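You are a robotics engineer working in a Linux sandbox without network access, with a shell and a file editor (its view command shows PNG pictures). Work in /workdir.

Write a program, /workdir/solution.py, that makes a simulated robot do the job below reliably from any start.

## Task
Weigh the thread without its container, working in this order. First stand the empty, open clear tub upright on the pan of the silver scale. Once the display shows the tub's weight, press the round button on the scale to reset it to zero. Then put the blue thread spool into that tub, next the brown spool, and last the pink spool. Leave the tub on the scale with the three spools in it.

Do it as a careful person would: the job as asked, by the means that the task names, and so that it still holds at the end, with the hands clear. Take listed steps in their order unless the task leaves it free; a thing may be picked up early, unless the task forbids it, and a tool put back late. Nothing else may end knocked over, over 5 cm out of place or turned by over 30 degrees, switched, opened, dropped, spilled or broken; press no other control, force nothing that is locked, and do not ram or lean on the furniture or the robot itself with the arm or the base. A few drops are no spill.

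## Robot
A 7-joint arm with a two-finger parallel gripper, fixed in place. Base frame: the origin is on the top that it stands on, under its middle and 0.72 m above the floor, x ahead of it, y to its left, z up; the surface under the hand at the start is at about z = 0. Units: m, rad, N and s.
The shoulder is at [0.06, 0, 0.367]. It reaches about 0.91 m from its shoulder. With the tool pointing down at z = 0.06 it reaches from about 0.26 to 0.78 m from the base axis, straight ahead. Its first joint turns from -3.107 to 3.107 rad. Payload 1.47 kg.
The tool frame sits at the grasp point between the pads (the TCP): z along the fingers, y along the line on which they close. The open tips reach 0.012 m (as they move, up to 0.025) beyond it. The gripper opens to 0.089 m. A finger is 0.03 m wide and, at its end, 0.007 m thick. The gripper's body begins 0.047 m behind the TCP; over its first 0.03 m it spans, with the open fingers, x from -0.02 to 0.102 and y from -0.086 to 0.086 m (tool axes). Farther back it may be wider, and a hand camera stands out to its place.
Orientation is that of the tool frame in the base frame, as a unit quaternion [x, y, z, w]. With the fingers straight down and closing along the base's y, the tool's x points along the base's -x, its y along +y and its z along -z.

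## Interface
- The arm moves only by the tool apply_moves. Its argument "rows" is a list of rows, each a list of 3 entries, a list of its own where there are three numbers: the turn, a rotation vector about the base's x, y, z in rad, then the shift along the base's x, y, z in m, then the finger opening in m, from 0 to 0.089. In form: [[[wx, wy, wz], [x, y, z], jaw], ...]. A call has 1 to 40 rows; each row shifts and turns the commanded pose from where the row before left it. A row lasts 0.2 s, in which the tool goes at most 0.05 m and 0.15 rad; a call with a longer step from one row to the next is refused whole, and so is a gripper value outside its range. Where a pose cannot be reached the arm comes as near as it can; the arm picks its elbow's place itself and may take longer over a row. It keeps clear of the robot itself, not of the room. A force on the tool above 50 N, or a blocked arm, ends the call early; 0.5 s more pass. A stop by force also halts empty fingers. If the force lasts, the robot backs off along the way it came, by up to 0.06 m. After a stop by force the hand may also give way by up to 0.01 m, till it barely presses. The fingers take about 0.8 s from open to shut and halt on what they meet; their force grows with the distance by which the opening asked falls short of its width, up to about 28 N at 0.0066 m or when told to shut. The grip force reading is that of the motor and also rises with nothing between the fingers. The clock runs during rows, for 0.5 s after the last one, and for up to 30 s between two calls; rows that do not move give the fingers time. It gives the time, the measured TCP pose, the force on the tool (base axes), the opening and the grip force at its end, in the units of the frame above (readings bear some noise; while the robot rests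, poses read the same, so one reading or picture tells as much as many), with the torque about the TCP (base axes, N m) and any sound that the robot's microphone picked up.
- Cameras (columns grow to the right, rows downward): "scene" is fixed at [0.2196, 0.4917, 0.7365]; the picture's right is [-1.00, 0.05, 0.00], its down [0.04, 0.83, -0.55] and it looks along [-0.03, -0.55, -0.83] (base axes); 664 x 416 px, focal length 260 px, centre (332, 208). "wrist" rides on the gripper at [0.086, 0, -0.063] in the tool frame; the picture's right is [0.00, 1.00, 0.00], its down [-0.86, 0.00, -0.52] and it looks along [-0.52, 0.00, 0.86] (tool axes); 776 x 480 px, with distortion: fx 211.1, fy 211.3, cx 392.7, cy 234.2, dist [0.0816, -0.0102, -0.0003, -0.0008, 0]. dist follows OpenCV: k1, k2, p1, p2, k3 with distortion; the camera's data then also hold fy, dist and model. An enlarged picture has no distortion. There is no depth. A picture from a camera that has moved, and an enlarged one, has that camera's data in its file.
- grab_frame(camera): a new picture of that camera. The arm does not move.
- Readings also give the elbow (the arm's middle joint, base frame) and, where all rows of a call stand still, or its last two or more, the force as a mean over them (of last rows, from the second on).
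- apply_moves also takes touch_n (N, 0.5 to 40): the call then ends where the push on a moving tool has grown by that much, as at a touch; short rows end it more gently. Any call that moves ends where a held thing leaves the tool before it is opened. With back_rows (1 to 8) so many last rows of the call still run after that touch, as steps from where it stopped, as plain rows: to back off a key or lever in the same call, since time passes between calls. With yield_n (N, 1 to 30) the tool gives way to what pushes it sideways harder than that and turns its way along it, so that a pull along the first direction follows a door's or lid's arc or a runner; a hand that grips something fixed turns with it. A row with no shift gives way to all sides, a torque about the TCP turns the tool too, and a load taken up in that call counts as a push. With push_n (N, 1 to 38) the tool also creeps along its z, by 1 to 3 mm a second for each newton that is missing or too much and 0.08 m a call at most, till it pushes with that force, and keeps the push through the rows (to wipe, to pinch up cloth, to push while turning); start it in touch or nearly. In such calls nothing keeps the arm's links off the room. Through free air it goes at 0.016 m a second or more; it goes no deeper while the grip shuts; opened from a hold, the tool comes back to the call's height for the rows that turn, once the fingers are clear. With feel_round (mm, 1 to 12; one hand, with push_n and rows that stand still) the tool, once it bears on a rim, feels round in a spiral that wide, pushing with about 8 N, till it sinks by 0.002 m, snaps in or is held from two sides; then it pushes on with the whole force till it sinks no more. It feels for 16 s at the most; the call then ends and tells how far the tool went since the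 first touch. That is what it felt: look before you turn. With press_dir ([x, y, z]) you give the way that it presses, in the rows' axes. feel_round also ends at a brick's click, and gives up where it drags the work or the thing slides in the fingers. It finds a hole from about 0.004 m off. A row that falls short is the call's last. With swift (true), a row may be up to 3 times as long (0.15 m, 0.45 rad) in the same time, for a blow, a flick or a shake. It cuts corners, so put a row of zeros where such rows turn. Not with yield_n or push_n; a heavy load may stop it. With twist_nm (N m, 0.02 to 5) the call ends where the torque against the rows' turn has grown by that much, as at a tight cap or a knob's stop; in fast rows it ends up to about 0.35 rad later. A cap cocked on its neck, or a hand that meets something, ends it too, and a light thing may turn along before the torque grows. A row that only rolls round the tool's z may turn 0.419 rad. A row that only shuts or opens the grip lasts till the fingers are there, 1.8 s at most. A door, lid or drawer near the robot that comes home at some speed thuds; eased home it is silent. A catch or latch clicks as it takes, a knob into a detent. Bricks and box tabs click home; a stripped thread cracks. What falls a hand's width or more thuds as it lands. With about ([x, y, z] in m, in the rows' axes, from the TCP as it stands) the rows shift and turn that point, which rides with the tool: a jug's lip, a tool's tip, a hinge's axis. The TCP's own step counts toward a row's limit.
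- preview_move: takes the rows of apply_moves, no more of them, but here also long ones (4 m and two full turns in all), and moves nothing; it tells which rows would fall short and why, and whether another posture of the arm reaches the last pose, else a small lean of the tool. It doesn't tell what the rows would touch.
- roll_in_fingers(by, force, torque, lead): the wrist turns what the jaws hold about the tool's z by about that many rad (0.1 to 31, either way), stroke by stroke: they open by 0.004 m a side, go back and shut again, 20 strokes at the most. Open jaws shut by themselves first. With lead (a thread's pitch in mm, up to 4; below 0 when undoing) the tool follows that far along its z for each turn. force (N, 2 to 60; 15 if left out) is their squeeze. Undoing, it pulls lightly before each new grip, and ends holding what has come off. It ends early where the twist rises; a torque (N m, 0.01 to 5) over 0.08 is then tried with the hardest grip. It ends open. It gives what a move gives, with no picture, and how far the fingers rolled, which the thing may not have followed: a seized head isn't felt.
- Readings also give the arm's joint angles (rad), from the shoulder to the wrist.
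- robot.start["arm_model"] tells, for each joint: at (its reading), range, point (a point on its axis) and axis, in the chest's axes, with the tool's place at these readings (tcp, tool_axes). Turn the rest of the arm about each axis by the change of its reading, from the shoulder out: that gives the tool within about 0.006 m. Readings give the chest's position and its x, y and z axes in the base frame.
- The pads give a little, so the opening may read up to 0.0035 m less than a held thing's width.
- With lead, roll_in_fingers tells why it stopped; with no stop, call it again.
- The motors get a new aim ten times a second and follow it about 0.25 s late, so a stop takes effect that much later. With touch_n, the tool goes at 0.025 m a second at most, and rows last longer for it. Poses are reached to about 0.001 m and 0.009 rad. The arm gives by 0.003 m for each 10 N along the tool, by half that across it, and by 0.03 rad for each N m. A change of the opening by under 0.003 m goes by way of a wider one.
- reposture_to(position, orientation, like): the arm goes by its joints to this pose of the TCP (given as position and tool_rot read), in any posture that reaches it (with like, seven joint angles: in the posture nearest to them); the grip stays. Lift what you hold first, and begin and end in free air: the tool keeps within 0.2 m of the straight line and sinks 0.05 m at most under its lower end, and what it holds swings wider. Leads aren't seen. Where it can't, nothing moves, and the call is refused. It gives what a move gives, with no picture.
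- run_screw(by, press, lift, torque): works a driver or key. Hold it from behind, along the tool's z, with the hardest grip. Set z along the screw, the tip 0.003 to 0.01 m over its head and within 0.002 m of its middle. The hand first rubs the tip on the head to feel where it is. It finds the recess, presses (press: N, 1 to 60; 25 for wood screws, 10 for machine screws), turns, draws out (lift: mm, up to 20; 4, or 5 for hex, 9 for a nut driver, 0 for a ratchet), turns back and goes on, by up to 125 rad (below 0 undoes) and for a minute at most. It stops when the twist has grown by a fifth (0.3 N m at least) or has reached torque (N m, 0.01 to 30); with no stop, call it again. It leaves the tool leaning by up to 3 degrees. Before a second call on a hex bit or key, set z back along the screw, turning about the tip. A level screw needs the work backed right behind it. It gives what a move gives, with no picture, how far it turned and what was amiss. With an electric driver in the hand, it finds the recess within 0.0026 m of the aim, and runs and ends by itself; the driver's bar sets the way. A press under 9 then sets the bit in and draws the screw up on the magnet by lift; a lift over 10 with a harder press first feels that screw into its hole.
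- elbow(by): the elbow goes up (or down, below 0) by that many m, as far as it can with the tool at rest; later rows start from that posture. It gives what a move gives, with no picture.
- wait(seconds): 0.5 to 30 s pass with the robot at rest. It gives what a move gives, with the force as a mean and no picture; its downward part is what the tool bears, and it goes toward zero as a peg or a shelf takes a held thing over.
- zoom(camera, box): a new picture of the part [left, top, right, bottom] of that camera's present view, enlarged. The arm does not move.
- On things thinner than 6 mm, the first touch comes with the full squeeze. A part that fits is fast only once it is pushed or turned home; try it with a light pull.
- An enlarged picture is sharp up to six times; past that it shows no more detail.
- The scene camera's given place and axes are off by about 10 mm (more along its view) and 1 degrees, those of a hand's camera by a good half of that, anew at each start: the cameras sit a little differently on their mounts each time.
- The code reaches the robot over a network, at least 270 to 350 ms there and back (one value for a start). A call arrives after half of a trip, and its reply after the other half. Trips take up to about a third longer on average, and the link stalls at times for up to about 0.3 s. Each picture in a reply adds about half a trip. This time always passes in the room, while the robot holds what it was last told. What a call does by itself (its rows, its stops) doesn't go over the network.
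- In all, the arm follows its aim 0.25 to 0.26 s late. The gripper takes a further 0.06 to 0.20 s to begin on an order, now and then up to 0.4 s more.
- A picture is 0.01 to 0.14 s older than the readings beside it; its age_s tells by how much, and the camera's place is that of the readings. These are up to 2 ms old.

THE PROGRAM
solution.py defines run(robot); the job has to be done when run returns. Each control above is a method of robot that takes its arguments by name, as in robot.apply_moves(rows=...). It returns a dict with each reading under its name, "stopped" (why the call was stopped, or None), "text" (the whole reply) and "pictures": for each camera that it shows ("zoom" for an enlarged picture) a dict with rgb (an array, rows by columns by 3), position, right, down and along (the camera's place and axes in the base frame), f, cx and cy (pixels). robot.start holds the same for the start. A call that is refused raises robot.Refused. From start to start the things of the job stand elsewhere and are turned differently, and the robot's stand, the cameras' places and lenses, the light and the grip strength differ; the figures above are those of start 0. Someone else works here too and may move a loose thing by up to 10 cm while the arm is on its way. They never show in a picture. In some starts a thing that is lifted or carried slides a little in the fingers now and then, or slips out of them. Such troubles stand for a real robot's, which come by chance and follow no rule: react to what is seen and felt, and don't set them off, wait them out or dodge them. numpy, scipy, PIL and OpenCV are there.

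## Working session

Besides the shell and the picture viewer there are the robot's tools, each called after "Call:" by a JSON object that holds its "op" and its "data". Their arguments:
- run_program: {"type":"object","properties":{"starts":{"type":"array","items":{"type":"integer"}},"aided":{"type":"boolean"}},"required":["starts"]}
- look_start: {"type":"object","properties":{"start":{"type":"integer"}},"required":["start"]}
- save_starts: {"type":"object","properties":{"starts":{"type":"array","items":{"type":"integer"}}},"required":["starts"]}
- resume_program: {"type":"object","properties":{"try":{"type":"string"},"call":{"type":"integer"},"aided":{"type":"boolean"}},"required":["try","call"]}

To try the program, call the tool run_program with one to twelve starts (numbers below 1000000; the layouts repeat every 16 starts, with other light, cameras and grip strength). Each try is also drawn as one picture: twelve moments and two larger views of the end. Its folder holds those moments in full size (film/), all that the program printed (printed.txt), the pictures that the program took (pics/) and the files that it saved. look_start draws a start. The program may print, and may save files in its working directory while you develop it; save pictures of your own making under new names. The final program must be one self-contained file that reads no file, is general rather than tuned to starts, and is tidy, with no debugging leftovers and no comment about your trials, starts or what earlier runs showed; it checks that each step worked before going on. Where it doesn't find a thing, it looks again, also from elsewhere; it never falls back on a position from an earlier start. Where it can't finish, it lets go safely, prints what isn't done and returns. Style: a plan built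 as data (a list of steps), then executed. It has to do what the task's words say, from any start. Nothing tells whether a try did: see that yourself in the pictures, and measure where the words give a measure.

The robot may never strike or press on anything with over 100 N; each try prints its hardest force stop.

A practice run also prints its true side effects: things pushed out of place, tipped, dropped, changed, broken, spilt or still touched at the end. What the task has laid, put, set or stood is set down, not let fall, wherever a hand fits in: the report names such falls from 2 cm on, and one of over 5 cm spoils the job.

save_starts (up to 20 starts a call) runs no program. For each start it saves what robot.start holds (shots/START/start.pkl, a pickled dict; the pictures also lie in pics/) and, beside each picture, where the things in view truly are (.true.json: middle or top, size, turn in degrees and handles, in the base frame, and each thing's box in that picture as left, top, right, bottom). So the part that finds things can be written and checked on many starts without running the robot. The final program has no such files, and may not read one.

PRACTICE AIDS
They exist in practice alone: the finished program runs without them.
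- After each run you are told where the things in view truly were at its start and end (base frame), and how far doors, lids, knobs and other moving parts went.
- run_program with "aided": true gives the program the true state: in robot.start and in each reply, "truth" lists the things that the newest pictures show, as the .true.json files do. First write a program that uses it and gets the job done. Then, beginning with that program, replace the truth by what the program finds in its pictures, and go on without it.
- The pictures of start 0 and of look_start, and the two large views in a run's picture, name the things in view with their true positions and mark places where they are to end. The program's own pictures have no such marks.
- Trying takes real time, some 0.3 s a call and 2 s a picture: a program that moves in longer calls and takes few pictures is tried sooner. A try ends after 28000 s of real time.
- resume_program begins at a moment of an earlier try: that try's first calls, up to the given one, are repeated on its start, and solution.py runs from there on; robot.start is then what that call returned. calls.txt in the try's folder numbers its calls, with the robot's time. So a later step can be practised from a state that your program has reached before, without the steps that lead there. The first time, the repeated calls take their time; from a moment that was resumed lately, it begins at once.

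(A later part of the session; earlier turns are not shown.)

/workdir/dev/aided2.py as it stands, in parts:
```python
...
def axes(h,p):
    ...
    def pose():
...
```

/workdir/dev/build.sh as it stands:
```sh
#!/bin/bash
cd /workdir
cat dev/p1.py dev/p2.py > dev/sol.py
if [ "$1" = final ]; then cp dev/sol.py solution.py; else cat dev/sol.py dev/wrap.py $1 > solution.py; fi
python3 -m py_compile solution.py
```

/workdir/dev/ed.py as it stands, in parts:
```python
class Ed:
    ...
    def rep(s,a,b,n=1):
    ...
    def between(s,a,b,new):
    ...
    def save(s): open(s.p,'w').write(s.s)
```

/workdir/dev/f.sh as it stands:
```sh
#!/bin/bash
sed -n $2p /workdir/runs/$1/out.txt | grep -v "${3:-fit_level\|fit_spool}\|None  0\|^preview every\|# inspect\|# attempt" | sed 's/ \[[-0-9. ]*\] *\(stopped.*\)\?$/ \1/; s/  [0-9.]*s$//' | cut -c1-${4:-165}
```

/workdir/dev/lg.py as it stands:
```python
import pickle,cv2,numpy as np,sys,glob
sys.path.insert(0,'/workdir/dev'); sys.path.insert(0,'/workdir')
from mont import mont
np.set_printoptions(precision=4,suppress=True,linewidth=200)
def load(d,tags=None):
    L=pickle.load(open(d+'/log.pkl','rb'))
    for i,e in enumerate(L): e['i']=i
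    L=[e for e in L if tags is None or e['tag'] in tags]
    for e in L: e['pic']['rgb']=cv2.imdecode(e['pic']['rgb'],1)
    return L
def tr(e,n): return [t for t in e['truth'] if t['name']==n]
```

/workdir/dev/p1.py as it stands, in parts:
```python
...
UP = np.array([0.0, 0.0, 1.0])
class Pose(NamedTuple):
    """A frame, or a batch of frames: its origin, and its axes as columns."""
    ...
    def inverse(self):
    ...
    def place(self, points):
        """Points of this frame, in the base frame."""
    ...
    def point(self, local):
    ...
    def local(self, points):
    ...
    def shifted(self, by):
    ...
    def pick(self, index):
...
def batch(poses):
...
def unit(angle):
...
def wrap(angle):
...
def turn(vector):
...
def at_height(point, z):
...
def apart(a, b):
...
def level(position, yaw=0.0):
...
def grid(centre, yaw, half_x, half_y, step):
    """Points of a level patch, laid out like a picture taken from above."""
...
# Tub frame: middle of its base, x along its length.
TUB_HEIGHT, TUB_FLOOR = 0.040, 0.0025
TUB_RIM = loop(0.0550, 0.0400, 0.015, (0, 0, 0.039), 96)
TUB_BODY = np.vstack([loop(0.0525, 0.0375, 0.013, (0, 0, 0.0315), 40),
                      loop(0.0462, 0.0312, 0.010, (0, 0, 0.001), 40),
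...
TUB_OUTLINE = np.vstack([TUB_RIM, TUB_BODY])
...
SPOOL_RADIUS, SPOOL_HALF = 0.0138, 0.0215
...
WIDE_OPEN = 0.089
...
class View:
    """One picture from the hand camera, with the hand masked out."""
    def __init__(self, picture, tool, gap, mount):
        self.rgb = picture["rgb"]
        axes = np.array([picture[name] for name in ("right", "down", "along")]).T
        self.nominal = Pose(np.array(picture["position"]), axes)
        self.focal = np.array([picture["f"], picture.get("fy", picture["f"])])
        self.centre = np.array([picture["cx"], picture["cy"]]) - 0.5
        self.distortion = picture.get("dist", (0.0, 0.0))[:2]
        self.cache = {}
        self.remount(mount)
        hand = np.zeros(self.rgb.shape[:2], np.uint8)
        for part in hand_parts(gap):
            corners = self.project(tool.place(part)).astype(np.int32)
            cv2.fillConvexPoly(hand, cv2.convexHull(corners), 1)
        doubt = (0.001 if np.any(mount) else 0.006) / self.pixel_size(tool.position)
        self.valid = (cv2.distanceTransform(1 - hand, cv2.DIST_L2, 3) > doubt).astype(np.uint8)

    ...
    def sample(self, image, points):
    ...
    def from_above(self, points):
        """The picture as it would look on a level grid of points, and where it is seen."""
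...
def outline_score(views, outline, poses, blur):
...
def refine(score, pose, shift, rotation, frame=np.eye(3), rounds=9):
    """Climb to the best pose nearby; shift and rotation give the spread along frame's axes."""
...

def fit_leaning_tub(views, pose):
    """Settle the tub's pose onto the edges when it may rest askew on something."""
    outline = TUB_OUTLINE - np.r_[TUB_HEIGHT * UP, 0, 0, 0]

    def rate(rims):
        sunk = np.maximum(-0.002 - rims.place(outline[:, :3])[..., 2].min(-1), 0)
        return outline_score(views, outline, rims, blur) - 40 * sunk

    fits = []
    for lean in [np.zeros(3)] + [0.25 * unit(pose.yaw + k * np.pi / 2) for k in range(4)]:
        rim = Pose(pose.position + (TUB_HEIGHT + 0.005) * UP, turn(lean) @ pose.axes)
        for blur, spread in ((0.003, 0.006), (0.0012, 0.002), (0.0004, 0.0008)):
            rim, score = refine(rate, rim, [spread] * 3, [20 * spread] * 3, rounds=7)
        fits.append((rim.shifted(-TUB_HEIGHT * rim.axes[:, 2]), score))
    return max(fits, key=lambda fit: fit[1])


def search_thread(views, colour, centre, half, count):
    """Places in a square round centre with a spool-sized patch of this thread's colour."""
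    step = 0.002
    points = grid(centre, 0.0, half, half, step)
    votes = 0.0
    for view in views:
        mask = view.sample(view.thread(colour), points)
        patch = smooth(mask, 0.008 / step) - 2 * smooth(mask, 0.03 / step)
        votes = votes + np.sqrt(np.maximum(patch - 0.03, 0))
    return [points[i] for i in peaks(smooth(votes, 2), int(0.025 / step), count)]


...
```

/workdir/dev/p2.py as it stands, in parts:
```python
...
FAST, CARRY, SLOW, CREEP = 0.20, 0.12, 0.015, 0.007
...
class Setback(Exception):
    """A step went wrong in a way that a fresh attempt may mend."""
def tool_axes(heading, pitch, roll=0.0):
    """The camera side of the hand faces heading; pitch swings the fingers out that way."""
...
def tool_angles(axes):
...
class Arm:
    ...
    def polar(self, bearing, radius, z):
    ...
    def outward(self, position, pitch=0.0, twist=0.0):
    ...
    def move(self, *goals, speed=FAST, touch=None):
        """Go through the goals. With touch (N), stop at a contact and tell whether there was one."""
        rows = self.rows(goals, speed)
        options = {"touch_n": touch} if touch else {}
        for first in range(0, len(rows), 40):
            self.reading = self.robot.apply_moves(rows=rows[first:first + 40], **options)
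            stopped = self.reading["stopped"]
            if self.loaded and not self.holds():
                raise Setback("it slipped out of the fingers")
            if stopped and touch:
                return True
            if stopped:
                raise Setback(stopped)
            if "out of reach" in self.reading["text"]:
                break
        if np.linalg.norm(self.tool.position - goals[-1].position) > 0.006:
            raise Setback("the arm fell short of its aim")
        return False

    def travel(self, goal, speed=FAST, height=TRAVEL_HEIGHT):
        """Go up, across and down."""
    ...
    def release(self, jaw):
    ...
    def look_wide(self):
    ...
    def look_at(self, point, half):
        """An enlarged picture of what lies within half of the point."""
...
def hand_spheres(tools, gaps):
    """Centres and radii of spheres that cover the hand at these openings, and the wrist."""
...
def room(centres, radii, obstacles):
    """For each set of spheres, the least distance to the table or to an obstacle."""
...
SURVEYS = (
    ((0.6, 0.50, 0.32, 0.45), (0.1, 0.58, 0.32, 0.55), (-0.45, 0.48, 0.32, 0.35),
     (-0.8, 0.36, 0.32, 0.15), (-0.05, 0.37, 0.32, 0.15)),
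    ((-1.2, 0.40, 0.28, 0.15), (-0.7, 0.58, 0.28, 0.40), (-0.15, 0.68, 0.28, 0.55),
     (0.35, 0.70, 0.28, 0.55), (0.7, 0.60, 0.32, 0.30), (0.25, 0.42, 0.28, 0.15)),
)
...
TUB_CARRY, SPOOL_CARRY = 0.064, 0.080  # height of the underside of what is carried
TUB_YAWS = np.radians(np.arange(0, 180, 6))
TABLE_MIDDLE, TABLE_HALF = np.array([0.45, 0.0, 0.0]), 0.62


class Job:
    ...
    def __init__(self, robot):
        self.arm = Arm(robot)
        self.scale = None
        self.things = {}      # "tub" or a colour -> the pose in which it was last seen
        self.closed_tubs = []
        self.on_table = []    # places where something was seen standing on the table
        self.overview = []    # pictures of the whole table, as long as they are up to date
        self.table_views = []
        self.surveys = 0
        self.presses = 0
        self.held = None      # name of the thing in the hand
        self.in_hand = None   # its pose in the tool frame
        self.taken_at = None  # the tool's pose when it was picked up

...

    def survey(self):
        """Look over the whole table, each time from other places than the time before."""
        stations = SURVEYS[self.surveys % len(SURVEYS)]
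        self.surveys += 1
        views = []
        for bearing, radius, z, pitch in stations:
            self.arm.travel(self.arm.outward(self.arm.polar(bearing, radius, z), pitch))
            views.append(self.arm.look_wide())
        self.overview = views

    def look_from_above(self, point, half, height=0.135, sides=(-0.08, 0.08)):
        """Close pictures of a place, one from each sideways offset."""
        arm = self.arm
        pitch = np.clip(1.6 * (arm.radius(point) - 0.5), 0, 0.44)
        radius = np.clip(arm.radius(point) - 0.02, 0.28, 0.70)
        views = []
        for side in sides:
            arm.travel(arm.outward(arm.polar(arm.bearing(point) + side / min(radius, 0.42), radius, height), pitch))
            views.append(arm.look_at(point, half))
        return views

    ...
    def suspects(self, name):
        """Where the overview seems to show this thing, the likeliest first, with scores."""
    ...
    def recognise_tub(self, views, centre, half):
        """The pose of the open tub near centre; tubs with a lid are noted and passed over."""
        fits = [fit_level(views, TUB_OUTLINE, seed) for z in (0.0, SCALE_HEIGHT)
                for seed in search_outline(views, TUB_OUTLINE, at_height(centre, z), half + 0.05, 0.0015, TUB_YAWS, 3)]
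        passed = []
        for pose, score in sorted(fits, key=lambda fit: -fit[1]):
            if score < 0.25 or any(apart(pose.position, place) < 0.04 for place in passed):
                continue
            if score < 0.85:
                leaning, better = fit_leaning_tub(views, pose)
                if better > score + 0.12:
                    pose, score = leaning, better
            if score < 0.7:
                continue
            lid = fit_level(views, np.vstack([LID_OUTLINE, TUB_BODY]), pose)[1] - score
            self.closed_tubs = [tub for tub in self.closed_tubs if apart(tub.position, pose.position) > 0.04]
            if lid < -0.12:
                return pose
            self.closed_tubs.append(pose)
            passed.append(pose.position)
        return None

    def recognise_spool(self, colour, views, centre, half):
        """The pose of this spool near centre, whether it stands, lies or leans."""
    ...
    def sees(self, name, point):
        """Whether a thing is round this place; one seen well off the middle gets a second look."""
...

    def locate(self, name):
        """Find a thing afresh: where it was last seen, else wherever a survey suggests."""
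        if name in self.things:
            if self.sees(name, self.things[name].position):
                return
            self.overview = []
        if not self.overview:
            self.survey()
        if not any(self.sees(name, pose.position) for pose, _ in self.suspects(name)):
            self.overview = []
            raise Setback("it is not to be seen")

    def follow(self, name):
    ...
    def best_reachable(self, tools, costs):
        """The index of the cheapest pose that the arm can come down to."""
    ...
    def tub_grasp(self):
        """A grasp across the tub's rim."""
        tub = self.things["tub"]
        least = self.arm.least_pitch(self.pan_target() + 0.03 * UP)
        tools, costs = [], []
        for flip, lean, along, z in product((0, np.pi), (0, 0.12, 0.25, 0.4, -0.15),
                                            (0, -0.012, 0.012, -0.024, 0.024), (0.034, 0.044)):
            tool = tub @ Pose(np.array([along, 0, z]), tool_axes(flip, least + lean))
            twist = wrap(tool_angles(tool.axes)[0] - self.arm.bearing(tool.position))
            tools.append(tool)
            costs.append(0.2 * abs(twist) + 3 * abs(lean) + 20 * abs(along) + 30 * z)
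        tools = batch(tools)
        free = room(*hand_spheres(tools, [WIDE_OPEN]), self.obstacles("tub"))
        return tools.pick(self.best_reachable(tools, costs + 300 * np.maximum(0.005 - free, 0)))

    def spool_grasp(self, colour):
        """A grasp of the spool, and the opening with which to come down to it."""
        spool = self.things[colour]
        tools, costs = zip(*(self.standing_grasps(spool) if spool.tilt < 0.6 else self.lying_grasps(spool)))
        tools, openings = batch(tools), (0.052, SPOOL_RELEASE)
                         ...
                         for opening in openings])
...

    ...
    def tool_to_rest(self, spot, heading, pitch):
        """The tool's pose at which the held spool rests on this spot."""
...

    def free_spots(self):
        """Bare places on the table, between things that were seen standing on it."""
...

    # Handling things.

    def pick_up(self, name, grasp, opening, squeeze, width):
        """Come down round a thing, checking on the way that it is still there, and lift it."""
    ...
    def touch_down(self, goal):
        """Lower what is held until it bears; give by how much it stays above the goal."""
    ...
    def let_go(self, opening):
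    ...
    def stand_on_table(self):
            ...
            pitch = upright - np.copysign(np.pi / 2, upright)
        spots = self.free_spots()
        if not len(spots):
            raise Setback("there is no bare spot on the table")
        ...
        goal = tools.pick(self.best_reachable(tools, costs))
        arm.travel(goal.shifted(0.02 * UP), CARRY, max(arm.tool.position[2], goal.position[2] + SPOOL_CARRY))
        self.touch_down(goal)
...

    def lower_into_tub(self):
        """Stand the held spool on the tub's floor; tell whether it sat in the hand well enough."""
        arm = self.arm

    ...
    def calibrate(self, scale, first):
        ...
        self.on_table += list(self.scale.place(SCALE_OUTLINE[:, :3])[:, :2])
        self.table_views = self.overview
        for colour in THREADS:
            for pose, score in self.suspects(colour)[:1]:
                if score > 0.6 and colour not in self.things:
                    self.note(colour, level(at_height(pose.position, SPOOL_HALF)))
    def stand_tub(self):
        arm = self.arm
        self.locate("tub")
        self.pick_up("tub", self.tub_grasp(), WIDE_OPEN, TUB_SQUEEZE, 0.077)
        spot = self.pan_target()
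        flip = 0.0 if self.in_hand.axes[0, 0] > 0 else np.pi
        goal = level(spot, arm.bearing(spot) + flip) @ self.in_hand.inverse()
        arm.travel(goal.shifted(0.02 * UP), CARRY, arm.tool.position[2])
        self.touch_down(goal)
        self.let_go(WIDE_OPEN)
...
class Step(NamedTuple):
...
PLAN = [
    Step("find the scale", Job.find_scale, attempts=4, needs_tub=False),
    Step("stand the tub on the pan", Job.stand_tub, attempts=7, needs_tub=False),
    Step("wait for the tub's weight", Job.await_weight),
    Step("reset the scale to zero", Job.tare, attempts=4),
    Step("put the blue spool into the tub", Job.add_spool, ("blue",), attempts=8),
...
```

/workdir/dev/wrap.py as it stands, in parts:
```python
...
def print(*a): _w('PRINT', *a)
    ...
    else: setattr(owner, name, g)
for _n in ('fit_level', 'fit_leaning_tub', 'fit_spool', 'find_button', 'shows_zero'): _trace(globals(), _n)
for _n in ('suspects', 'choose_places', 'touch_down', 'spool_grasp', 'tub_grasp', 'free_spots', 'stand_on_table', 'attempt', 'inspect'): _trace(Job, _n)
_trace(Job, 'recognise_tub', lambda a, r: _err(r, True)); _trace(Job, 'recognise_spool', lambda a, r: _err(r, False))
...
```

View /tmp/a.png

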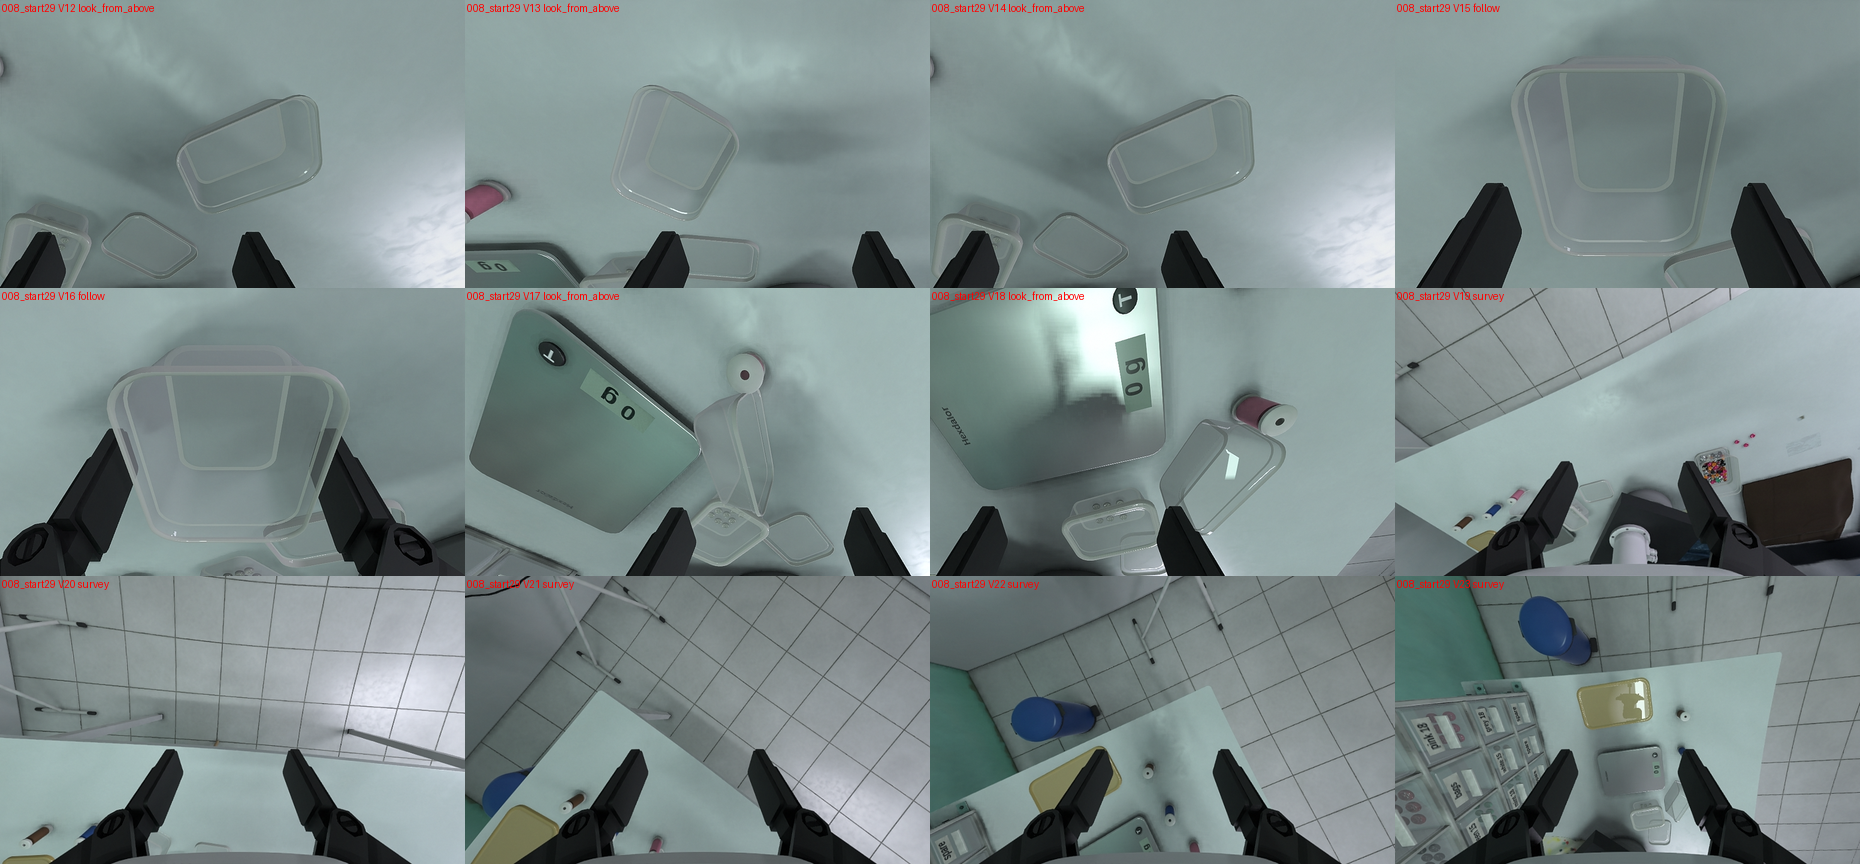

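```bash
cd /workdir && grep -B3 -A1 "PRINT.*fell short" runs/00[78]_start*/out.txt | grep -v "# fit\|# recog\|# insp\|preview" | sed 's/runs.//; s/out.txt//' | cut -c1-190; grep -n "suspects (tub" runs/008_start29/out.txt | cut -c1-330; grep -n "recognise_tub" runs/008_start29/out.txt | cut -c1-130; cat dev/t10.py
```

```text
008_start29/- # tub_grasp () -> <[ 0.3323 -0.1424  0.034 ] y-76 t0>  0.0s
008_start29/-apply 65.5 15  [0.3313, -0.1439, 0.0577] [-76.  -0.   0.] 0.0888 0.1 [-0.4  0.2 -0.1  2.8  0.2  0.1  0.7]  
008_start29/:PRINT stand the tub on the pan: the arm fell short of its aim
008_start29/-apply 67.3 5  [0.3311, -0.1434, 0.1277] [-77.  -0.   0.] 0.0888 0.1 [-0.3 -0.1 -0.2  2.8 -0.   0.4  0.9]  
--
008_start29/-apply 267.2 11  [0.5051, -0.372, 0.2822] [-40.  23.  -0.] 0.0884 0.1 [-0.2  0.2 -0.5  2.1  0.2  0.5 -0.1]  [('stops so far', '2, the hardest at 58 N')]
008_start29/-apply 270.9 12  [0.7308, -0.1034, 0.2797] [-9. 32.  0.] 0.0884 0.0 [ 0.   0.4 -0.2  1.8  0.2  0.3 -0.1]  [('stops so far', '2, the hardest at 58 N')]
008_start29/-apply 274.4 11  [0.7199, 0.2386, 0.2853] [20. 32. -0.] 0.0884 0.1 [ 0.4  0.5 -0.   1.7  0.   0.4 -0. ]  [('stops so far', '2, the hardest at 58 N')]
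008_start29/:PRINT stand the tub on the pan: the arm fell short of its aim
008_start29/-apply 275.4 1  [0.7198, 0.2385, 0.2848] [20. 31. -0.] 0.0884 0.0 [ 0.4  0.5 -0.   1.7  0.   0.4 -0. ]  [('stops so far', '2, the hardest at 58 N')]
--
008_start39/-repos 7.1 0  [0.5406, -0.0025, 0.3402] [-1.  0.  0.] 0.0886 0.1 [ 0.2  0.  -0.2  2.   0.   1.1  0. ]  
008_start39/-apply 9.9 10  [0.475, 0.282, 0.3228] [35. 26. -0.] 0.0886 0.0 [ 0.5 -0.1  0.1  2.4  0.   0.5 -0. ]  
008_start39/-apply 13.3 10  [0.6328, 0.0573, 0.3158] [ 6. 32.  0.] 0.0886 0.1 [ 0.2  0.1 -0.1  2.2  0.   0.3 -0. ]  
008_start39/:PRINT find the scale: the arm fell short of its aim
008_start39/-apply 14.4 1  [0.6326, 0.0576, 0.3159] [ 6. 32. -0.] 0.0886 0.0 [ 0.2  0.1 -0.1  2.2  0.   0.3 -0. ]  
51: # suspects (tub) -> ((<[ 0.3322 -0.1425  0.    ] y104 t0>, 1.069), (<[0.2561 0.0844 0.    ] y143 t0>, 0.745), (<[0.266  0.0765 0.018 ] y143 t0>, 0.545), (<[0.2313 0.5643 0.    ] y42 t0>, 0.306))  3.5s
133: # suspects (tub) -> ((<[0.2532 0.0862 0.    ] y143 t0>, 0.599), (<[0.2694 0.0847 0.018 ] y143 t0>, 0.406), (<[0.4377 0.2087 0.    ] y48 t0>, 0.387))  3.8s
224: # suspects (tub) -> ((<[0.2541 0.0859 0.    ] y143 t0>, 0.866), (<[0.2624 0.0706 0.018 ] y143 t0>, 0.595), (<[0.8207 0.4123 0.    ] y46 t0>, 0.321), (<[0.1609 0.4932 0.    ] y42 t0>, 0.309))  3.5s
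351: # suspects (tub) -> ((<[0.2542 0.0858 0.    ] y143 t0>, 0.859), (<[0.2619 0.0705 0.018 ] y144 t0>, 0.578), (<[0.1612 0.493  0.    ] y41 t0>, 0.305), (<[0.2311 0.5649 0.    ] y41 t0>, 0.286))  3.6s
61: # recognise_tub ((V11, V12), [ 0.3322 -0.1425  0.    ], 0.150) -> <[ 0.3323 -0.1424  0.    ] y104 t0> ERR [ 0.3 -1.4 -0. ] til
77: # recognise_tub ((V13, V14), [ 0.3323 -0.1424  0.    ], 0.150) -> <[ 0.3325 -0.1426  0.    ] y104 t0> ERR [ 0.5 -1.6  0. ] til
110: # recognise_tub ((V17, V18), [0.3873 0.1154 0.0215], 0.150) -> None  2.6s
147: # recognise_tub ((V25, V26), [0.2532 0.0862 0.    ], 0.150) -> None  3.4s
163: # recognise_tub ((V27, V28), [0.2694 0.0847 0.018 ], 0.150) -> None  3.8s
179: # recognise_tub ((V29, V30), [0.4377 0.2087 0.    ], 0.150) -> None  4.7s
202: # recognise_tub ((V31, V32), [0.3873 0.1154 0.0215], 0.150) -> None  3.6s
239: # recognise_tub ((V38, V39), [0.2541 0.0859 0.    ], 0.150) -> None  4.8s
254: # recognise_tub ((V40, V41), [0.2624 0.0706 0.018 ], 0.150) -> None  3.8s
270: # recognise_tub ((V42, V43), [0.8207 0.4123 0.    ], 0.150) -> None  5.8s
296: # recognise_tub ((V44, V45), [0.3873 0.1154 0.0215], 0.150) -> None  3.4s
329: # recognise_tub ((V49, V50), [0.3873 0.1154 0.0215], 0.150) -> None  4.0s
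366: # recognise_tub ((V56, V57), [0.2542 0.0858 0.    ], 0.150) -> None  4.5s
383: # recognise_tub ((V58, V59), [0.2619 0.0705 0.018 ], 0.150) -> None  4.8s
from lg import *
import sol; from sol import *
from multiprocessing import Pool
def mk(e): return View(e['pic'],Pose(*e['pose']),e['gap'],e['mount'])
def job(d):
    L=load(d); o={'sorting tub':[],'shirt button tub':[]}
    I=[e for e in L if 'inspect' in e['tag']][:30]
    for a,b in zip(I[::2],I[1::2]):
        V=[mk(a),mk(b)]; mid=(a['pose'][0]+b['pose'][0])/2
        for n in o:
          for t in tr(b,n):
            c=np.array(t['centre'])
            if apart(c,mid)>0.22: continue
            p,s=fit_level(V,TUB_OUTLINE,level(c-0.02*UP,np.radians(t['yaw']+90)))
            l=fit_level(V,np.vstack([LID_OUTLINE,TUB_BODY]),p)[1]
            o[n].append(f'{apart(c,mid):.2f}:{s:.2f}/{l-s:+.2f}')
    return d[5:]+' OPEN '+' '.join(o['sorting tub'][:7])+'\n     CLOSED '+' '.join(o['shirt button tub'][:7])
if __name__=='__main__':
    print('\n'.join(Pool(2).map(job,sys.argv[1:])))
```

```bash
cd /workdir && for f in runs/00[5678]_start*/out.txt; do echo -n "$(basename $(dirname $f)) "; grep -m5 "# fit_level" $f | sed 's/.*>, \([0-9.]*\)).*/\1/' | sort -rn | tr '\n' ' '; grep -m1 "suspects (tub" $f | grep -o ">, [0-9.]*" | tr -d '>,' | tr '\n' ' ' | sed 's/^/ | tub/'; echo; done
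```

```text
005_start13 0.975 0.502 0.144 0.139 0.137  | tub 1.041  0.708  0.535  0.413 
005_start7 0.767 0.305 0.142 0.104 0.094  | tub 0.806  0.772  0.632 
006_start16 0.611 0.395 0.331 0.255 0.115  | tub 0.961  0.480  0.460  0.339 
006_start17 0.754 0.309 0.165 0.162 0.146  | tub 0.927  0.533  0.505  0.324 
006_start18 0.672 0.337 0.154 0.130 0.089  | tub 0.769  0.762  0.587  0.404 
006_start19 0.990 0.464 0.130 0.129 0.126  | tub 0.782  0.742  0.594  0.464 
006_start20 0.685 0.487 0.160 0.092 0.083  | tub 0.955  0.746  0.564  0.450 
006_start21 1.037 0.222 0.134 0.131 0.096  | tub 1.034  0.726  0.519  0.421 
006_start22 0.640 0.353 0.137 0.124 0.122  | tub 0.940  0.808  0.597  0.433 
006_start23 1.006 0.312 0.199 0.117 0.089 
007_start16 0.612 0.401 0.340 0.157 0.117  | tub 0.966  0.484  0.451  0.339 
007_start23 1.015 0.308 0.163 0.114 0.089  | tub 0.821  0.780  0.598  0.321 
007_start24 0.736 0.420 0.372 0.163 0.135  | tub 0.984  0.471  0.470  0.316 
007_start25 0.458 0.364 0.142 0.125 0.125  | tub 0.936  0.450  0.427  0.398 
007_start26 0.672 0.471 0.144 0.134 0.076  | tub 0.977  0.734  0.585  0.468 
008_start27 0.687 0.131 0.120 0.119 0.090  | tub 0.993  0.799  0.625  0.454 
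008_start28 0.800 0.452 0.163 0.144 0.127  | tub 1.000  0.482  0.473  0.358 
008_start29 1.145 0.345 0.145 0.140 0.100  | tub 1.069  0.745  0.545  0.306 
008_start30 0.804 0.356 0.131 0.127 0.110  | tub 0.945  0.462  0.455  0.408 
008_start31 0.584 0.159 0.155 0.125 0.096  | tub 0.959  0.679  0.530  0.471 
008_start39 0.665 0.433 0.104 0.090 0.085  | tub 0.767  0.566  0.508 
```

```bash
cd /workdir && cat dev/ed.py && cat > /tmp/e.py <<'EOF'
from ed import Ed
e=Ed('dev/p1.py')
e.between('def fit_leaning_tub(views, pose):','def search_thread(','''def settle_tub(views, seeds):
    """The best of these poses of the tub, each settled onto the edges with its tilt left free."""
    outline = TUB_OUTLINE - np.r_[TUB_HEIGHT * UP, 0, 0, 0]

    def rate(rims):
        sunk = np.maximum(-0.002 - rims.place(outline[:, :3])[..., 2].min(-1), 0)
        return outline_score(views, outline, rims, blur) - 40 * sunk

    fits = []
    for seed in seeds:
        rim = Pose(seed.point(TUB_HEIGHT * UP), seed.axes)
        for blur, spread in ((0.003, 0.006), (0.0012, 0.002), (0.0004, 0.0008)):
            rim, score = refine(rate, rim, [spread] * 3, [20 * spread] * 3, rounds=7)
        fits.append((Pose(rim.point(-TUB_HEIGHT * UP), rim.axes), score))
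    return max(fits, key=lambda fit: fit[1])


def fit_leaning_tub(views, pose):
    """The tub near a level pose, when it may rest askew on something."""
    rim = pose.position + (TUB_HEIGHT + 0.005) * UP
    leans = [np.zeros(3)] + [0.25 * unit(pose.yaw + k * np.pi / 2) for k in range(4)]
    return settle_tub(views, [Pose(rim, turn(lean) @ pose.axes) @ level(-TUB_HEIGHT * UP) for lean in leans])


def fit_fallen_tub(views, centre, half):
    """The tub in a square round centre, when it may have fallen onto a long side."""
    spots = grid(at_height(centre, 0.030), 0.0, half, half, 0.008).reshape(-1, 3)
    seeds = []
    for yaw, tilt in product(np.radians(np.arange(0, 360, 10)), (TUB_ON_SIDE, 0.8)):
        poses = Pose(spots, np.tile(turn(yaw * UP) @ turn([tilt, 0, 0]), (len(spots), 1, 1)))
        scores = outline_score(views, TUB_OUTLINE[::3], poses, 0.003)
        seeds.append((poses.pick(np.argmax(scores)), scores.max()))
    return settle_tub(views, [pose for pose, _ in sorted(seeds, key=lambda seed: -seed[1])[:8]])


''')
e.rep('TUB_HEIGHT, TUB_FLOOR = 0.040, 0.0025\n','TUB_HEIGHT, TUB_FLOOR = 0.040, 0.0025\nTUB_ON_SIDE = np.radians(77)\n')
e.save()
EOF
PYTHONPATH=dev python3 /tmp/e.py; grep -c "def search_thread" dev/p1.py; bash dev/build.sh
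cat > dev/t11.py <<'EOF'
from lg import *
import sol,time; from sol import *
def mk(e): return View(e['pic'],Pose(*e['pose']),e['gap'],e['mount'])
L=load('runs/008_start29')
print(tr(L[18],'sorting tub'))
for a,c in ((17,(0.3873,0.1154)),(31,(0.3873,0.1154)),(44,(0.3873,0.1154)),(25,(0.2532,0.0862)),(29,(0.4377,0.2087)),(42,(0.82,0.41)),(11,(0.33,-0.14))):
    V=[mk(L[a]),mk(L[a+1])]; t=time.time()
    p,s=fit_fallen_tub(V,np.r_[c,0],0.15)
    print(a,p.point(0.02*UP),np.degrees([p.yaw,p.tilt]),s,time.time()-t)
EOF
python3 dev/t11.py
```

```text
class Ed:
    def __init__(s,p): s.p=p; s.s=open(p).read()
    def rep(s,a,b,n=1):
        assert s.s.count(a)==n,(a,s.s.count(a)); s.s=s.s.replace(a,b)
    def between(s,a,b,new):
        i=s.s.index(a); j=s.s.index(b,i); s.s=s.s[:i]+new+s.s[j:]
    def save(s): open(s.p,'w').write(s.s)
1
[{'name': 'sorting tub', 'centre': [0.378, 0.06, 0.035], 'size': [0.08, 0.11, 0.04], 'yaw': 104.0, 'tilt': 80, 'foot_top_z': [-0.008, 0.077]}]
17 [0.3788 0.0591 0.0343] [14.0507 79.002 ] 0.905118904626147 2.6942968368530273
31 [0.3789 0.059  0.0344] [13.9604 78.872 ] 0.9129692418046765 2.6366665363311768
44 [0.3791 0.0591 0.0345] [14.0545 78.9816] 0.9155582177442191 2.7006025314331055
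25 [0.3794 0.0598 0.0348] [14.1832 78.7542] 0.9275418630332587 2.8531882762908936
29 [0.3796 0.0591 0.0359] [13.481  80.0499] 0.8577777965411855 2.925218343734741
42 [0.6663 0.4924 0.0582] [-135.0582   34.0155] 0.5716381646719548 2.9150168895721436
11 [ 0.1551 -0.1201  0.0329] [-136.0818   33.6393] 0.6186247326186068 2.97383975982666
```

```bash
cd /workdir && ls dev; bash dev/f.sh 008_start39 280,345 "fit_level" 200; grep -n "" runs/008_start29/calls.txt | sed -n 36,52p | cut -c1-120
```

```text
aided1.py
aided2.py
build.sh
ed.py
f.sh
lg.py
mont.py
mounts.pkl
p1.py
p2.py
pr.sh
show.py
sol.py
t1.py
t10.py
t11.py
t2.py
t3.py
t4.py
t5.py
t6.py
t7.py
t8.py
t9.py
v0.py
wrap.py
apply 300.2 8  [0.5981, 0.137, 0.1353] [15.  7. -0.] 0.0359 0.0 
 # fit_spool ((V47, V48), pink, <[0.6328 0.0377 0.0183] y0 t0>) -> (<[0.6349 0.0365 0.0208] y0 t0>, 0.754, 1.161)
 # recognise_spool (pink, (V47, V48), [0.6328 0.0377 0.0183]) -> <[0.6349 0.0365 0.0208] y0 t0> ERR [ 0.9 -0.5 -1.2] tilt 0 0.3s
 # spool_grasp (pink) -> (<[0.6344 0.0364 0.043 ] y4 t11>, 0.052)
apply 303.9 8  [0.6328, 0.0384, 0.0774] [ 4. 11.  0.] 0.0518 0.1 
 # fit_spool ((V49), pink, <[0.6349 0.0365 0.0208] y0 t0>) -> (<[0.6352 0.0369 0.0208] y-1 t0>, 0.616, 1.234)
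 # follow (pink) -> [0.0003 0.0004 0.    ] ERR [ 1.2 -0.1 -1.2] tilt 0 0.2s
apply 306.1 3  [0.634, 0.0376, 0.0773] [ 3. 11.  0.] 0.0518 0.0 
apply 309.7 14 2.5 [0.6355, 0.0352, 0.0418] [ 3. 11.  0.] 0.0518 0.0 
 # fit_spool ((V50), pink, <[0.6352 0.0369 0.0208] y-1 t0>) -> (<[0.6352 0.0368 0.0208] y-2 t0>, 0.681, 1.135)
 # follow (pink) -> [ 0.     -0.0001  0.    ] ERR [ 1.2 -0.2 -1.2] tilt 0 0.2s
apply 312.5 2  [0.6355, 0.0352, 0.042] [ 3. 11.  0.] 0.0276 22.7 
apply 314.6 6  [0.6337, 0.0357, 0.1226] [ 3. 11.  0.] 0.0276 22.2 
apply 318.4 14  [0.7407, 0.2683, 0.1211] [28. 11. -0.] 0.0276 22.6 
 # follow (tub) -> [0.0002 0.0003 0.    ] ERR [ 2.1 -0.9 -0. ] tilt 0 0.1s
 # fit_spool ((V52), pink, <[0.7398 0.2695 0.0999] y23 t0>) -> (<[0.7396 0.2672 0.0997] y23 t0>, 0.746, 0.892)
 # fit_spool ((V52), pink, <[0.7398 0.2695 0.0999] y23 t0>) -> (<[0.7396 0.2672 0.0998] y23 t1>, 0.755, 0.933)
 # fit_spool ((V52), pink, <[0.7398 0.2695 0.0999] y22 t29>) -> (<[0.7396 0.2672 0.0999] y23 t1>, 0.755, 0.933)
 # fit_spool ((V52), pink, <[0.7398 0.2695 0.0999] y22 t28>) -> (<[0.7396 0.2672 0.0998] y23 t1>, 0.755, 0.933)
 # measure_in_hand () -> None <[-0.0043 -0.0015  0.0208] y5 t11>ERR [-0.2  1.5 -1.1] tilt 0 0.3s
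 # choose_places () -> ([0.035 0.    0.   ], [0.032 0.    0.   ], [0.032 0.    0.   ])
apply 322.4 8  [0.7364, 0.3447, 0.1239] [29. 11. -0.] 0.0276 22.4 
apply 326.5 20 2.0 [0.7339, 0.3471, 0.0797] [29. 11. -0.] 0.0276 22.4 stopped in row 16: the force on the tool changed b 
 # fit_spool ((V53), pink, <[0.733  0.3483 0.0585] y24 t0>) -> (<[0.7333 0.3462 0.0583] y24 t0>, 0.746, 1.004)
 # fit_spool ((V53), pink, <[0.733  0.3483 0.0585] y24 t0>) -> (<[0.7333 0.3462 0.0586] y24 t1>, 0.757, 1.026)
 # fit_spool ((V53), pink, <[0.733  0.3483 0.0585] y23 t29>) -> (<[0.7332 0.3461 0.0586] y24 t1>, 0.757, 1.025)
 # fit_spool ((V53), pink, <[0.733  0.3483 0.0585] y23 t29>) -> (<[0.7332 0.3462 0.0587] y24 t1>, 0.757, 1.025)
 # measure_in_hand () -> None <[-0.0043 -0.0015  0.0208] y5 t11>ERR [ 0.   2.3 -0.5] tilt 0 0.3s
PRINT put the pink spool into the tub: the spool met something above the tub's floor
apply 333.2 25  [0.6356, 0.0348, 0.0675] [ 3. 11.  0.] 0.0276 22.7 
apply 336.1 10 2.0 [0.635, 0.0356, 0.046] [ 3. 11.  0.] 0.0276 22.1 
apply 338.1 13 2.0 [0.6349, 0.0352, 0.0418] [ 3. 11.  0.] 0.0276 21.8 stopped in row 6: the force on the tool changed by 
 # touch_down (<[0.6355 0.0352 0.042 ] y3 t11>) -> -0.000
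apply 340.0 2  [0.635, 0.0353, 0.0418] [ 3. 11.  0.] 0.0413 0.1 
apply 342.6 9  [0.6347, 0.0351, 0.1241] [ 3. 11.  0.] 0.0413 0.0 
apply 344.1 3  [0.6348, 0.0351, 0.1253] [ 3. 11.  0.] 0.0413 0.0 
apply 345.9 2  [0.6348, 0.0352, 0.1252] [ 3. 11.  0.] 0.0888 0.0 
apply 348.1 7  [0.7317, 0.1959, 0.1368] [16. 20.  0.] 0.0888 0.1 
apply 351.2 9  [0.6129, 0.4338, 0.1314] [38. 21.  0.] 0.0888 0.1 
 # recognise_tub ((V54, V55), [0.7051 0.3311 0.018 ], 0.150) -> <[0.7061 0.3313 0.018 ] y28 t0> ERR [ 2.1 -0.7 -0. ] tilt 0 0.9s
 # fit_spool ((V54, V55), blue, <[0.6771 0.3168 0.0406] y0 t0>) -> (<[0.678  0.3172 0.0404] y0 t0>, 0.753, 1.338)
 # recognise_spool (blue, (V54, V55), [0.7051 0.3311 0.018 ]) -> <[0.678  0.3172 0.0404] y0 t0> ERR [ 1.   0.2 -1.6] tilt 0 0.3s
 # fit_spool ((V54, V55), brown, <[0.707  0.3337 0.0406] y0 t0>) -> (<[0.7077 0.3338 0.0405] y0 t0>, 0.730, 1.367)
 # recognise_spool (brown, (V54, V55), [0.7051 0.3311 0.018 ]) -> <[0.7077 0.3338 0.0405] y0 t0> ERR [ 0.7 -0.2 -1.5] tilt 0 0.1s
apply 357.1 17  [0.6117, -0.0716, 0.1371] [-7.  7. -0.] 0.0888 0.1 
apply 360.1 8  [0.5946, 0.1387, 0.1333] [14.  7. -0.] 0.0888 0.2 
 # fit_spool ((V56, V57), pink, <[0.6346 0.0367 0.0206] y0 t0>) -> (<[0.6344 0.0349 0.0206] y0 t0>, 0.754, 1.129)
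 # recognise_spool (pink, (V56, V57), [0.6346 0.0367 0.0206]) -> <[0.6344 0.0349 0.0206] y0 t0> ERR [ 0.4 -0.1 -1.4] tilt 0 0.3s
 # spool_grasp (pink) -> (<[0.6339 0.0349 0.0429] y3 t11>, 0.052)
apply 363.8 8  [0.6353, 0.0359, 0.0799] [ 4. 11. -0.] 0.0519 0.0 
 # fit_spool ((V58), pink, <[0.6344 0.0349 0.0206] y0 t0>) -> (<[0.6346 0.035  0.0206] y-2 t0>, 0.613, 1.215)
 # follow (pink) -> [0.0002 0.0001 0.    ] ERR [ 0.6 -0.  -1.4] tilt 0 0.2s
apply 365.9 3  [0.6343, 0.0347, 0.0799] [ 4. 11. -0.] 0.0519 0.1 
36:36 73.8 s preview_move
37:37 77.6 s apply_moves
38:38 78.0 s zoom
39:39 79.6 s apply_moves
40:40 83.0 s apply_moves
41:41 83.4 s zoom
42:42 85.5 s apply_moves
43:43 87.3 s apply_moves
44:44 91.0 s apply_moves
45:45 92.7 s apply_moves
46:46 94.3 s apply_moves
47:47 96.3 s apply_moves
48:48 96.6 s preview_move
49:49 98.6 s apply_moves
50:50 99.9 s reposture_to
51:51 102.5 s apply_moves
52:52 102.8 s zoom
```

```bash
cd /workdir && cat > /tmp/e.py <<'EOF'
from ed import Ed
e=Ed('dev/p1.py')
e.rep('TUB_ON_SIDE = np.radians(77)','TUB_ON_SIDE = np.radians(80)')
e.rep('''        self.rgb = picture["rgb"]
''','''        self.rgb, self.tool = picture["rgb"], tool
''')
e.save()
e=Ed('dev/p2.py')
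e.rep('''        options = {"touch_n": touch} if touch else {}
''','''        options = {"touch_n": touch} if touch else {}
        tolerance = 0.015
''')
e.rep('''            if "out of reach" in self.reading["text"]:
                break
        if np.linalg.norm(self.tool.position - goals[-1].position) > 0.006:
''','''            if "out of reach" in self.reading["text"]:
                tolerance = 0.006
                break
        if np.linalg.norm(self.tool.position - goals[-1].position) > tolerance:
''')
e.rep('''TUB_YAWS = ''','''TUB_RIGHTS_ITSELF = np.radians(42)      # let go at this tilt, the tub settles on its base
CONVINCING = 0.7                        # score of a match that needs no confirmation
TUB_YAWS = ''')
e.rep('''        self.table_views = []
''','''        self.clearing = None  # map of the distance to the nearest thing on the table
''')
e.between('    def survey(self):','    def look_from_above(','''    def survey(self, stations=None):
        """Look over the whole table, by default from other places than the time before."""
        stations = stations or SURVEYS[self.surveys % len(SURVEYS)]
        self.surveys += 1
        views = []
        for bearing, radius, z, pitch in stations:
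            self.arm.travel(self.arm.outward(self.arm.polar(bearing, radius, z), pitch))
            views.append(self.arm.look_wide())
        self.overview = views

    def map_table(self):
        """Work out from the overview where the table is bare."""
        busy, seen = 0.0, 0.0
        for view in self.overview:
            rgb, valid = view.from_above(TABLE_MAP)
            valid = ndimage.binary_erosion(valid, iterations=3)
            slope = ndimage.gaussian_gradient_magnitude(np.log(rgb.mean(-1) + 10), 0.7)
            busy, seen = busy + valid * (slope > 0.012), seen + valid
        self.clearing = ndimage.distance_transform_edt(busy < 0.5 * seen) * MAP_STEP

    def bare_around(self, points):
        """How far the table is bare round each of these points."""
        cells = np.rint((points - TABLE_MAP[0, 0]) * [1, -1, 0] / MAP_STEP).astype(int)
        cells = np.clip(cells, 0, len(TABLE_MAP) - 1)
        return self.clearing[cells[..., 1], cells[..., 0]]

''')
e.rep('''TABLE_MIDDLE, TABLE_HALF = np.array([0.45, 0.0, 0.0]), 0.62
''','''TABLE_MIDDLE, TABLE_HALF, MAP_STEP = np.array([0.45, 0.0, 0.0]), 0.62, 0.003
TABLE_MAP = grid(TABLE_MIDDLE, 0.0, TABLE_HALF, TABLE_HALF, MAP_STEP)
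''')
e.rep('''            passed.append(pose.position)
        return None
''','''            passed.append(pose.position)
        pose, score = fit_fallen_tub(views, centre, half)
        return pose if score > 0.76 and pose.tilt > 0.4 else None
''')
e.rep('''    def locate(self, name):
''','''    def confirmed(self, name, point):
        """Enlarge a doubtful match from the survey's places, as it might be on the furniture."""
        stations = [view.tool for view in self.overview if view.sample(view.valid, point[None, None])]
        views = []
        for tool in sorted(stations, key=lambda tool: apart(tool.position, point))[:2]:
            self.arm.travel(tool)
            views.append(self.arm.look_at(point, 0.1))
        if not views:
            return False
        if name == "tub":
            return self.recognise_tub(views, point, 0.05) is not None
        return self.recognise_spool(name, views, point, 0.05) is not None

    def locate(self, name):
''')
e.rep('''        if not any(self.sees(name, pose.position) for pose, _ in self.suspects(name)):
            self.overview = []
            raise Setback("it is not to be seen")
''','''        for pose, score in self.suspects(name):
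            if (score > CONVINCING or self.confirmed(name, pose.position)) and self.sees(name, pose.position):
                return
        self.overview = []
        raise Setback("it is not to be seen")
''')
e.rep('''    def spool_grasp(self, colour):
''','''    def fallen_tub_grasp(self):
        """A grasp of base and rim at the upper side of the fallen tub."""
        tub = self.things["tub"]
        down = turn([-np.copysign(np.pi / 2, tub.axes[2, 1]), 0, 0])
        tools, costs = [], []
        for flip, along in product((0, np.pi), (0, -0.015, 0.015)):
            tool = tub @ Pose(down @ [along, 0, 0.035] + TUB_HEIGHT / 2 * UP, down @ tool_axes(flip, 0))
            twist = wrap(tool_angles(tool.axes)[0] - self.arm.bearing(tool.position))
            tools.append(tool)
            costs.append(0.2 * abs(twist) + 20 * abs(along))
        return self.roomiest(batch(tools), costs)

    def roomiest(self, tools, costs):
        free = room(*hand_spheres(tools, [WIDE_OPEN]), self.obstacles("tub"))
        return tools.pick(self.best_reachable(tools, costs + 300 * np.maximum(0.005 - free, 0)))

    def spool_grasp(self, colour):
''')
e.rep('''        tools = batch(tools)
        free = room(*hand_spheres(tools, [WIDE_OPEN]), self.obstacles("tub"))
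        return tools.pick(self.best_reachable(tools, costs + 300 * np.maximum(0.005 - free, 0)))
''','''        return self.roomiest(batch(tools), costs)
''')
e.between('    def free_spots(self):','    # Handling things.','''    def parking_pose(self, hold, size, opening):
        """The tool's pose for setting the held thing on a bare spot between things on the table.

        hold(spot, twist) gives the pose for a spot and a twist of the hand, with its cost.
        """
        spots = TABLE_MAP[::7, ::7].reshape(-1, 3)
        sides = ConvexHull(self.on_table).equations
        inside = (spots[:, :2] @ sides[:, :2].T + sides[:, 2]).max(-1) < -0.005
        obstacles = self.obstacles(self.held)
        space = np.min([distance(pose.local(spots + 0.01 * UP)) for distance, pose in obstacles], axis=0)
        space = np.minimum(space, self.bare_around(spots) + 0.015)
        usable = inside & (space > 0.04) & (abs(self.arm.radius(spots) - 0.51) < 0.19)
        if not usable.any():
            raise Setback("there is no bare spot on the table")
        tools, costs = [], []
        for i, twist in product(np.flatnonzero(usable), np.radians([0, -45, 45, -90, 90])):
            tool, cost = hold(spots[i], twist)
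            tools.append(tool)
            costs.append(cost + apart(spots[i], self.arm.tool.position) + 15 * max(size - space[i], 0))
        tools = batch(tools)
        centres, radii = hand_spheres(tools, [opening])
        free = room(centres, radii, obstacles)
        unknown = (np.maximum(self.bare_around(centres), centres[..., 2] - 2 * SPOOL_HALF) - radii).min(-1)
        costs = costs + 100 * np.maximum(0.01 - free, 0) + 50 * np.maximum(0.015 - unknown, 0)
        return tools.pick(self.best_reachable(tools, np.where(free > 0.002, costs, np.inf)))

''')
e.between('''        spots = self.free_spots()
''','''        arm.travel(goal.shifted(0.02 * UP), CARRY, max(''','''
        def hold(spot, twist):
            cost = 0.1 * abs(twist) if stands else np.cos(twist) + 3 * abs(arm.radius(spot) - 0.48)
            return self.tool_to_rest(spot, arm.bearing(spot) + twist, pitch), cost

        goal = self.parking_pose(hold, 0.07, 0.052)
''')
e.rep('''    def lower_into_tub(self):
''','''    def right_tub(self):
        """Take up the tub from its side, and ease it onto its base on a bare spot."""
        arm = self.arm
        self.survey(SURVEYS[0])
        self.map_table()
        self.pick_up("tub", self.fallen_tub_grasp(), WIDE_OPEN, TUB_HEIGHT - 0.004, TUB_HEIGHT)
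        side = -np.sign(self.in_hand.axes[2, 1])
        flip = 0.0 if self.in_hand.axes[0, 0] > 0 else np.pi
        edge = level([0.0, -0.031 * side, 0.0])
        tipped = edge @ Pose(np.zeros(3), turn([side * TUB_RIGHTS_ITSELF, 0, 0])) @ edge.inverse()

        def hold(spot, twist):
            tub = level(spot, arm.bearing(spot) + flip + twist) @ tipped
            return tub @ self.in_hand.inverse(), 0.2 * abs(twist)

        goal = self.parking_pose(hold, 0.09, WIDE_OPEN)
        arm.travel(goal.shifted(0.02 * UP), CARRY, arm.tool.position[2])
        self.touch_down(goal)
        arm.release(WIDE_OPEN)
        arm.move(arm.tool @ level(-0.04 * UP), speed=SLOW)
        self.let_go(WIDE_OPEN)

    def lower_into_tub(self):
''')
e.rep('''        self.table_views = self.overview
''','''        self.map_table()
''')
e.rep('''if score > 0.6 and colour not in''','''if score > CONVINCING and colour not in''')
e.rep('''        self.locate("tub")
        self.pick_up("tub", self.tub_grasp()''','''        self.locate("tub")
        if self.things["tub"].tilt > TUB_RIGHTS_ITSELF:
            self.right_tub()
            self.locate("tub")
        if self.things["tub"].tilt > TUB_RIGHTS_ITSELF:
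            raise Setback("the tub still lies on its side")
        self.pick_up("tub", self.tub_grasp()''')
e.save()
e=Ed('dev/wrap.py')
e.rep("'free_spots'","'parking_pose', 'confirmed', 'fallen_tub_grasp'")
e.rep("'fit_leaning_tub',","'fit_leaning_tub', 'fit_fallen_tub',")
e.save()
EOF
PYTHONPATH=dev python3 /tmp/e.py
cat > dev/x_hint.py <<'EOF'

def _hint(job): job.things['tub'] = level([0.387, 0.115, 0.02]); job.on_table.append(np.array([0.332, -0.1425]))
PLAN.insert(1, Step('hint', _hint, needs_tub=False))
del PLAN[3:]
EOF
bash dev/build.sh dev/x_hint.py
```

```text
(no output)
```

Call:
{"op": "resume_program", "data": {"try": "008_start29", "call": 49, "aided": true}}

```text
start 29: the program crashed; ended at 99 s after 0 calls; force stops 0; side effects: sorting tub tipped; picture: runs/009_start29/film.png
truly, at the start (base frame, m): sorting tub middle [0.332, -0.141, 0.02], turned 14.0 degrees; scale pan top [0.333, 0.245, 0.018], turned 48.0 degrees; scale tare button middle [0.447, 0.217, 0.019], slid to -0.0 (shut 0.0, open 0.002); thread spool middle [0.516, 0.153, 0.022], turned 6.0 degrees; thread spool middle [0.605, 0.247, 0.022], turned -38.0 degrees; thread spool middle [0.448, 0.058, 0.022], turned 14.0 degrees; scale middle [0.347, 0.233, 0.009], turned 48.0 degrees; yellow lid middle [0.495, 0.424, 0.004], turned 49.0 degrees; top third notions cabinet drawer middle [0.197, 0.593, 0.248], slid to 0.0 (shut 0.0, open 0.125); top second notions cabinet drawer middle [0.129, 0.524, 0.248], slid to 0.0 (shut 0.0, open 0.125); 18 mm spare button middle [0.287, 0.612, 0.159], turned 133.0 degrees; 18 mm spare button middle [0.3, 0.625, 0.159], turned 79.0 degrees; top right notions cabinet drawer middle [0.266, 0.661, 0.248], slid to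 0.0 (shut 0.0, open 0.125); 18 mm spare button middle [0.268, 0.629, 0.159], turned 88.0 degrees; second third notions cabinet drawer middle [0.197, 0.593, 0.175], slid to 0.0 (shut 0.0, open 0.125); second second notions cabinet drawer middle [0.129, 0.524, 0.175], slid to 0.0 (shut 0.0, open 0.125)
truly, at the end (base frame, m): sorting tub middle [0.378, 0.06, 0.035], turned 104.0 degrees; scale pan top [0.333, 0.245, 0.018], turned 48.0 degrees; scale tare button middle [0.447, 0.217, 0.019], slid to -0.0 (shut 0.0, open 0.002); thread spool middle [0.516, 0.153, 0.022], turned 6.0 degrees; thread spool middle [0.605, 0.247, 0.022], turned -38.0 degrees; thread spool middle [0.45, 0.057, 0.022], turned 14.0 degrees; scale middle [0.347, 0.233, 0.009], turned 48.0 degrees; shirt button tub lid middle [0.255, 0.085, 0.039], turned 53.0 degrees; shirt button tub middle [0.255, 0.085, 0.02], turned 53.0 degrees; yellow lid middle [0.495, 0.424, 0.004], turned 49.0 degrees
truly, parts that move: scale tare button slides from 0 (shut) to 2 (open) mm: -0 at the start, -0 to -0 on the way, -0 at the end; top third notions cabinet drawer slides from 0 (shut) to 125 (open) mm: 0 at the start, 0 to 0 on the way, 0 at the end; top second notions cabinet drawer slides from 0 (shut) to 125 (open) mm: 0 at the start, 0 to 0 on the way, 0 at the end; top right notions cabinet drawer slides from 0 (shut) to 125 (open) mm: 0 at the start, 0 to 0 on the way, 0 at the end; second third notions cabinet drawer slides from 0 (shut) to 125 (open) mm: 0 at the start, 0 to 0 on the way, 0 at the end; second second notions cabinet drawer slides from 0 (shut) to 125 (open) mm: 0 at the start, 0 to 0 on the way, 0 at the end
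Traceback (most recent call last):
  File "solution.py", line 1590, in run
    try: _run(_Robot(robot))
         ~~~~^^^^^^^^^^^^^^^
  File "solution.py", line 1531, in run
    job = Job(robot)
  File "solution.py", line 814, in __init__
    self.arm = Arm(robot)
               ~~~^^^^^^^
  File "solution.py", line 582, in __init__
    self.first_view = self.view(robot.start["pictures"]["wrist"])
                                ~~~~~~~~~~~~~~~~~~~~~~~^^^^^^^^^
KeyError: 'wrist'
```

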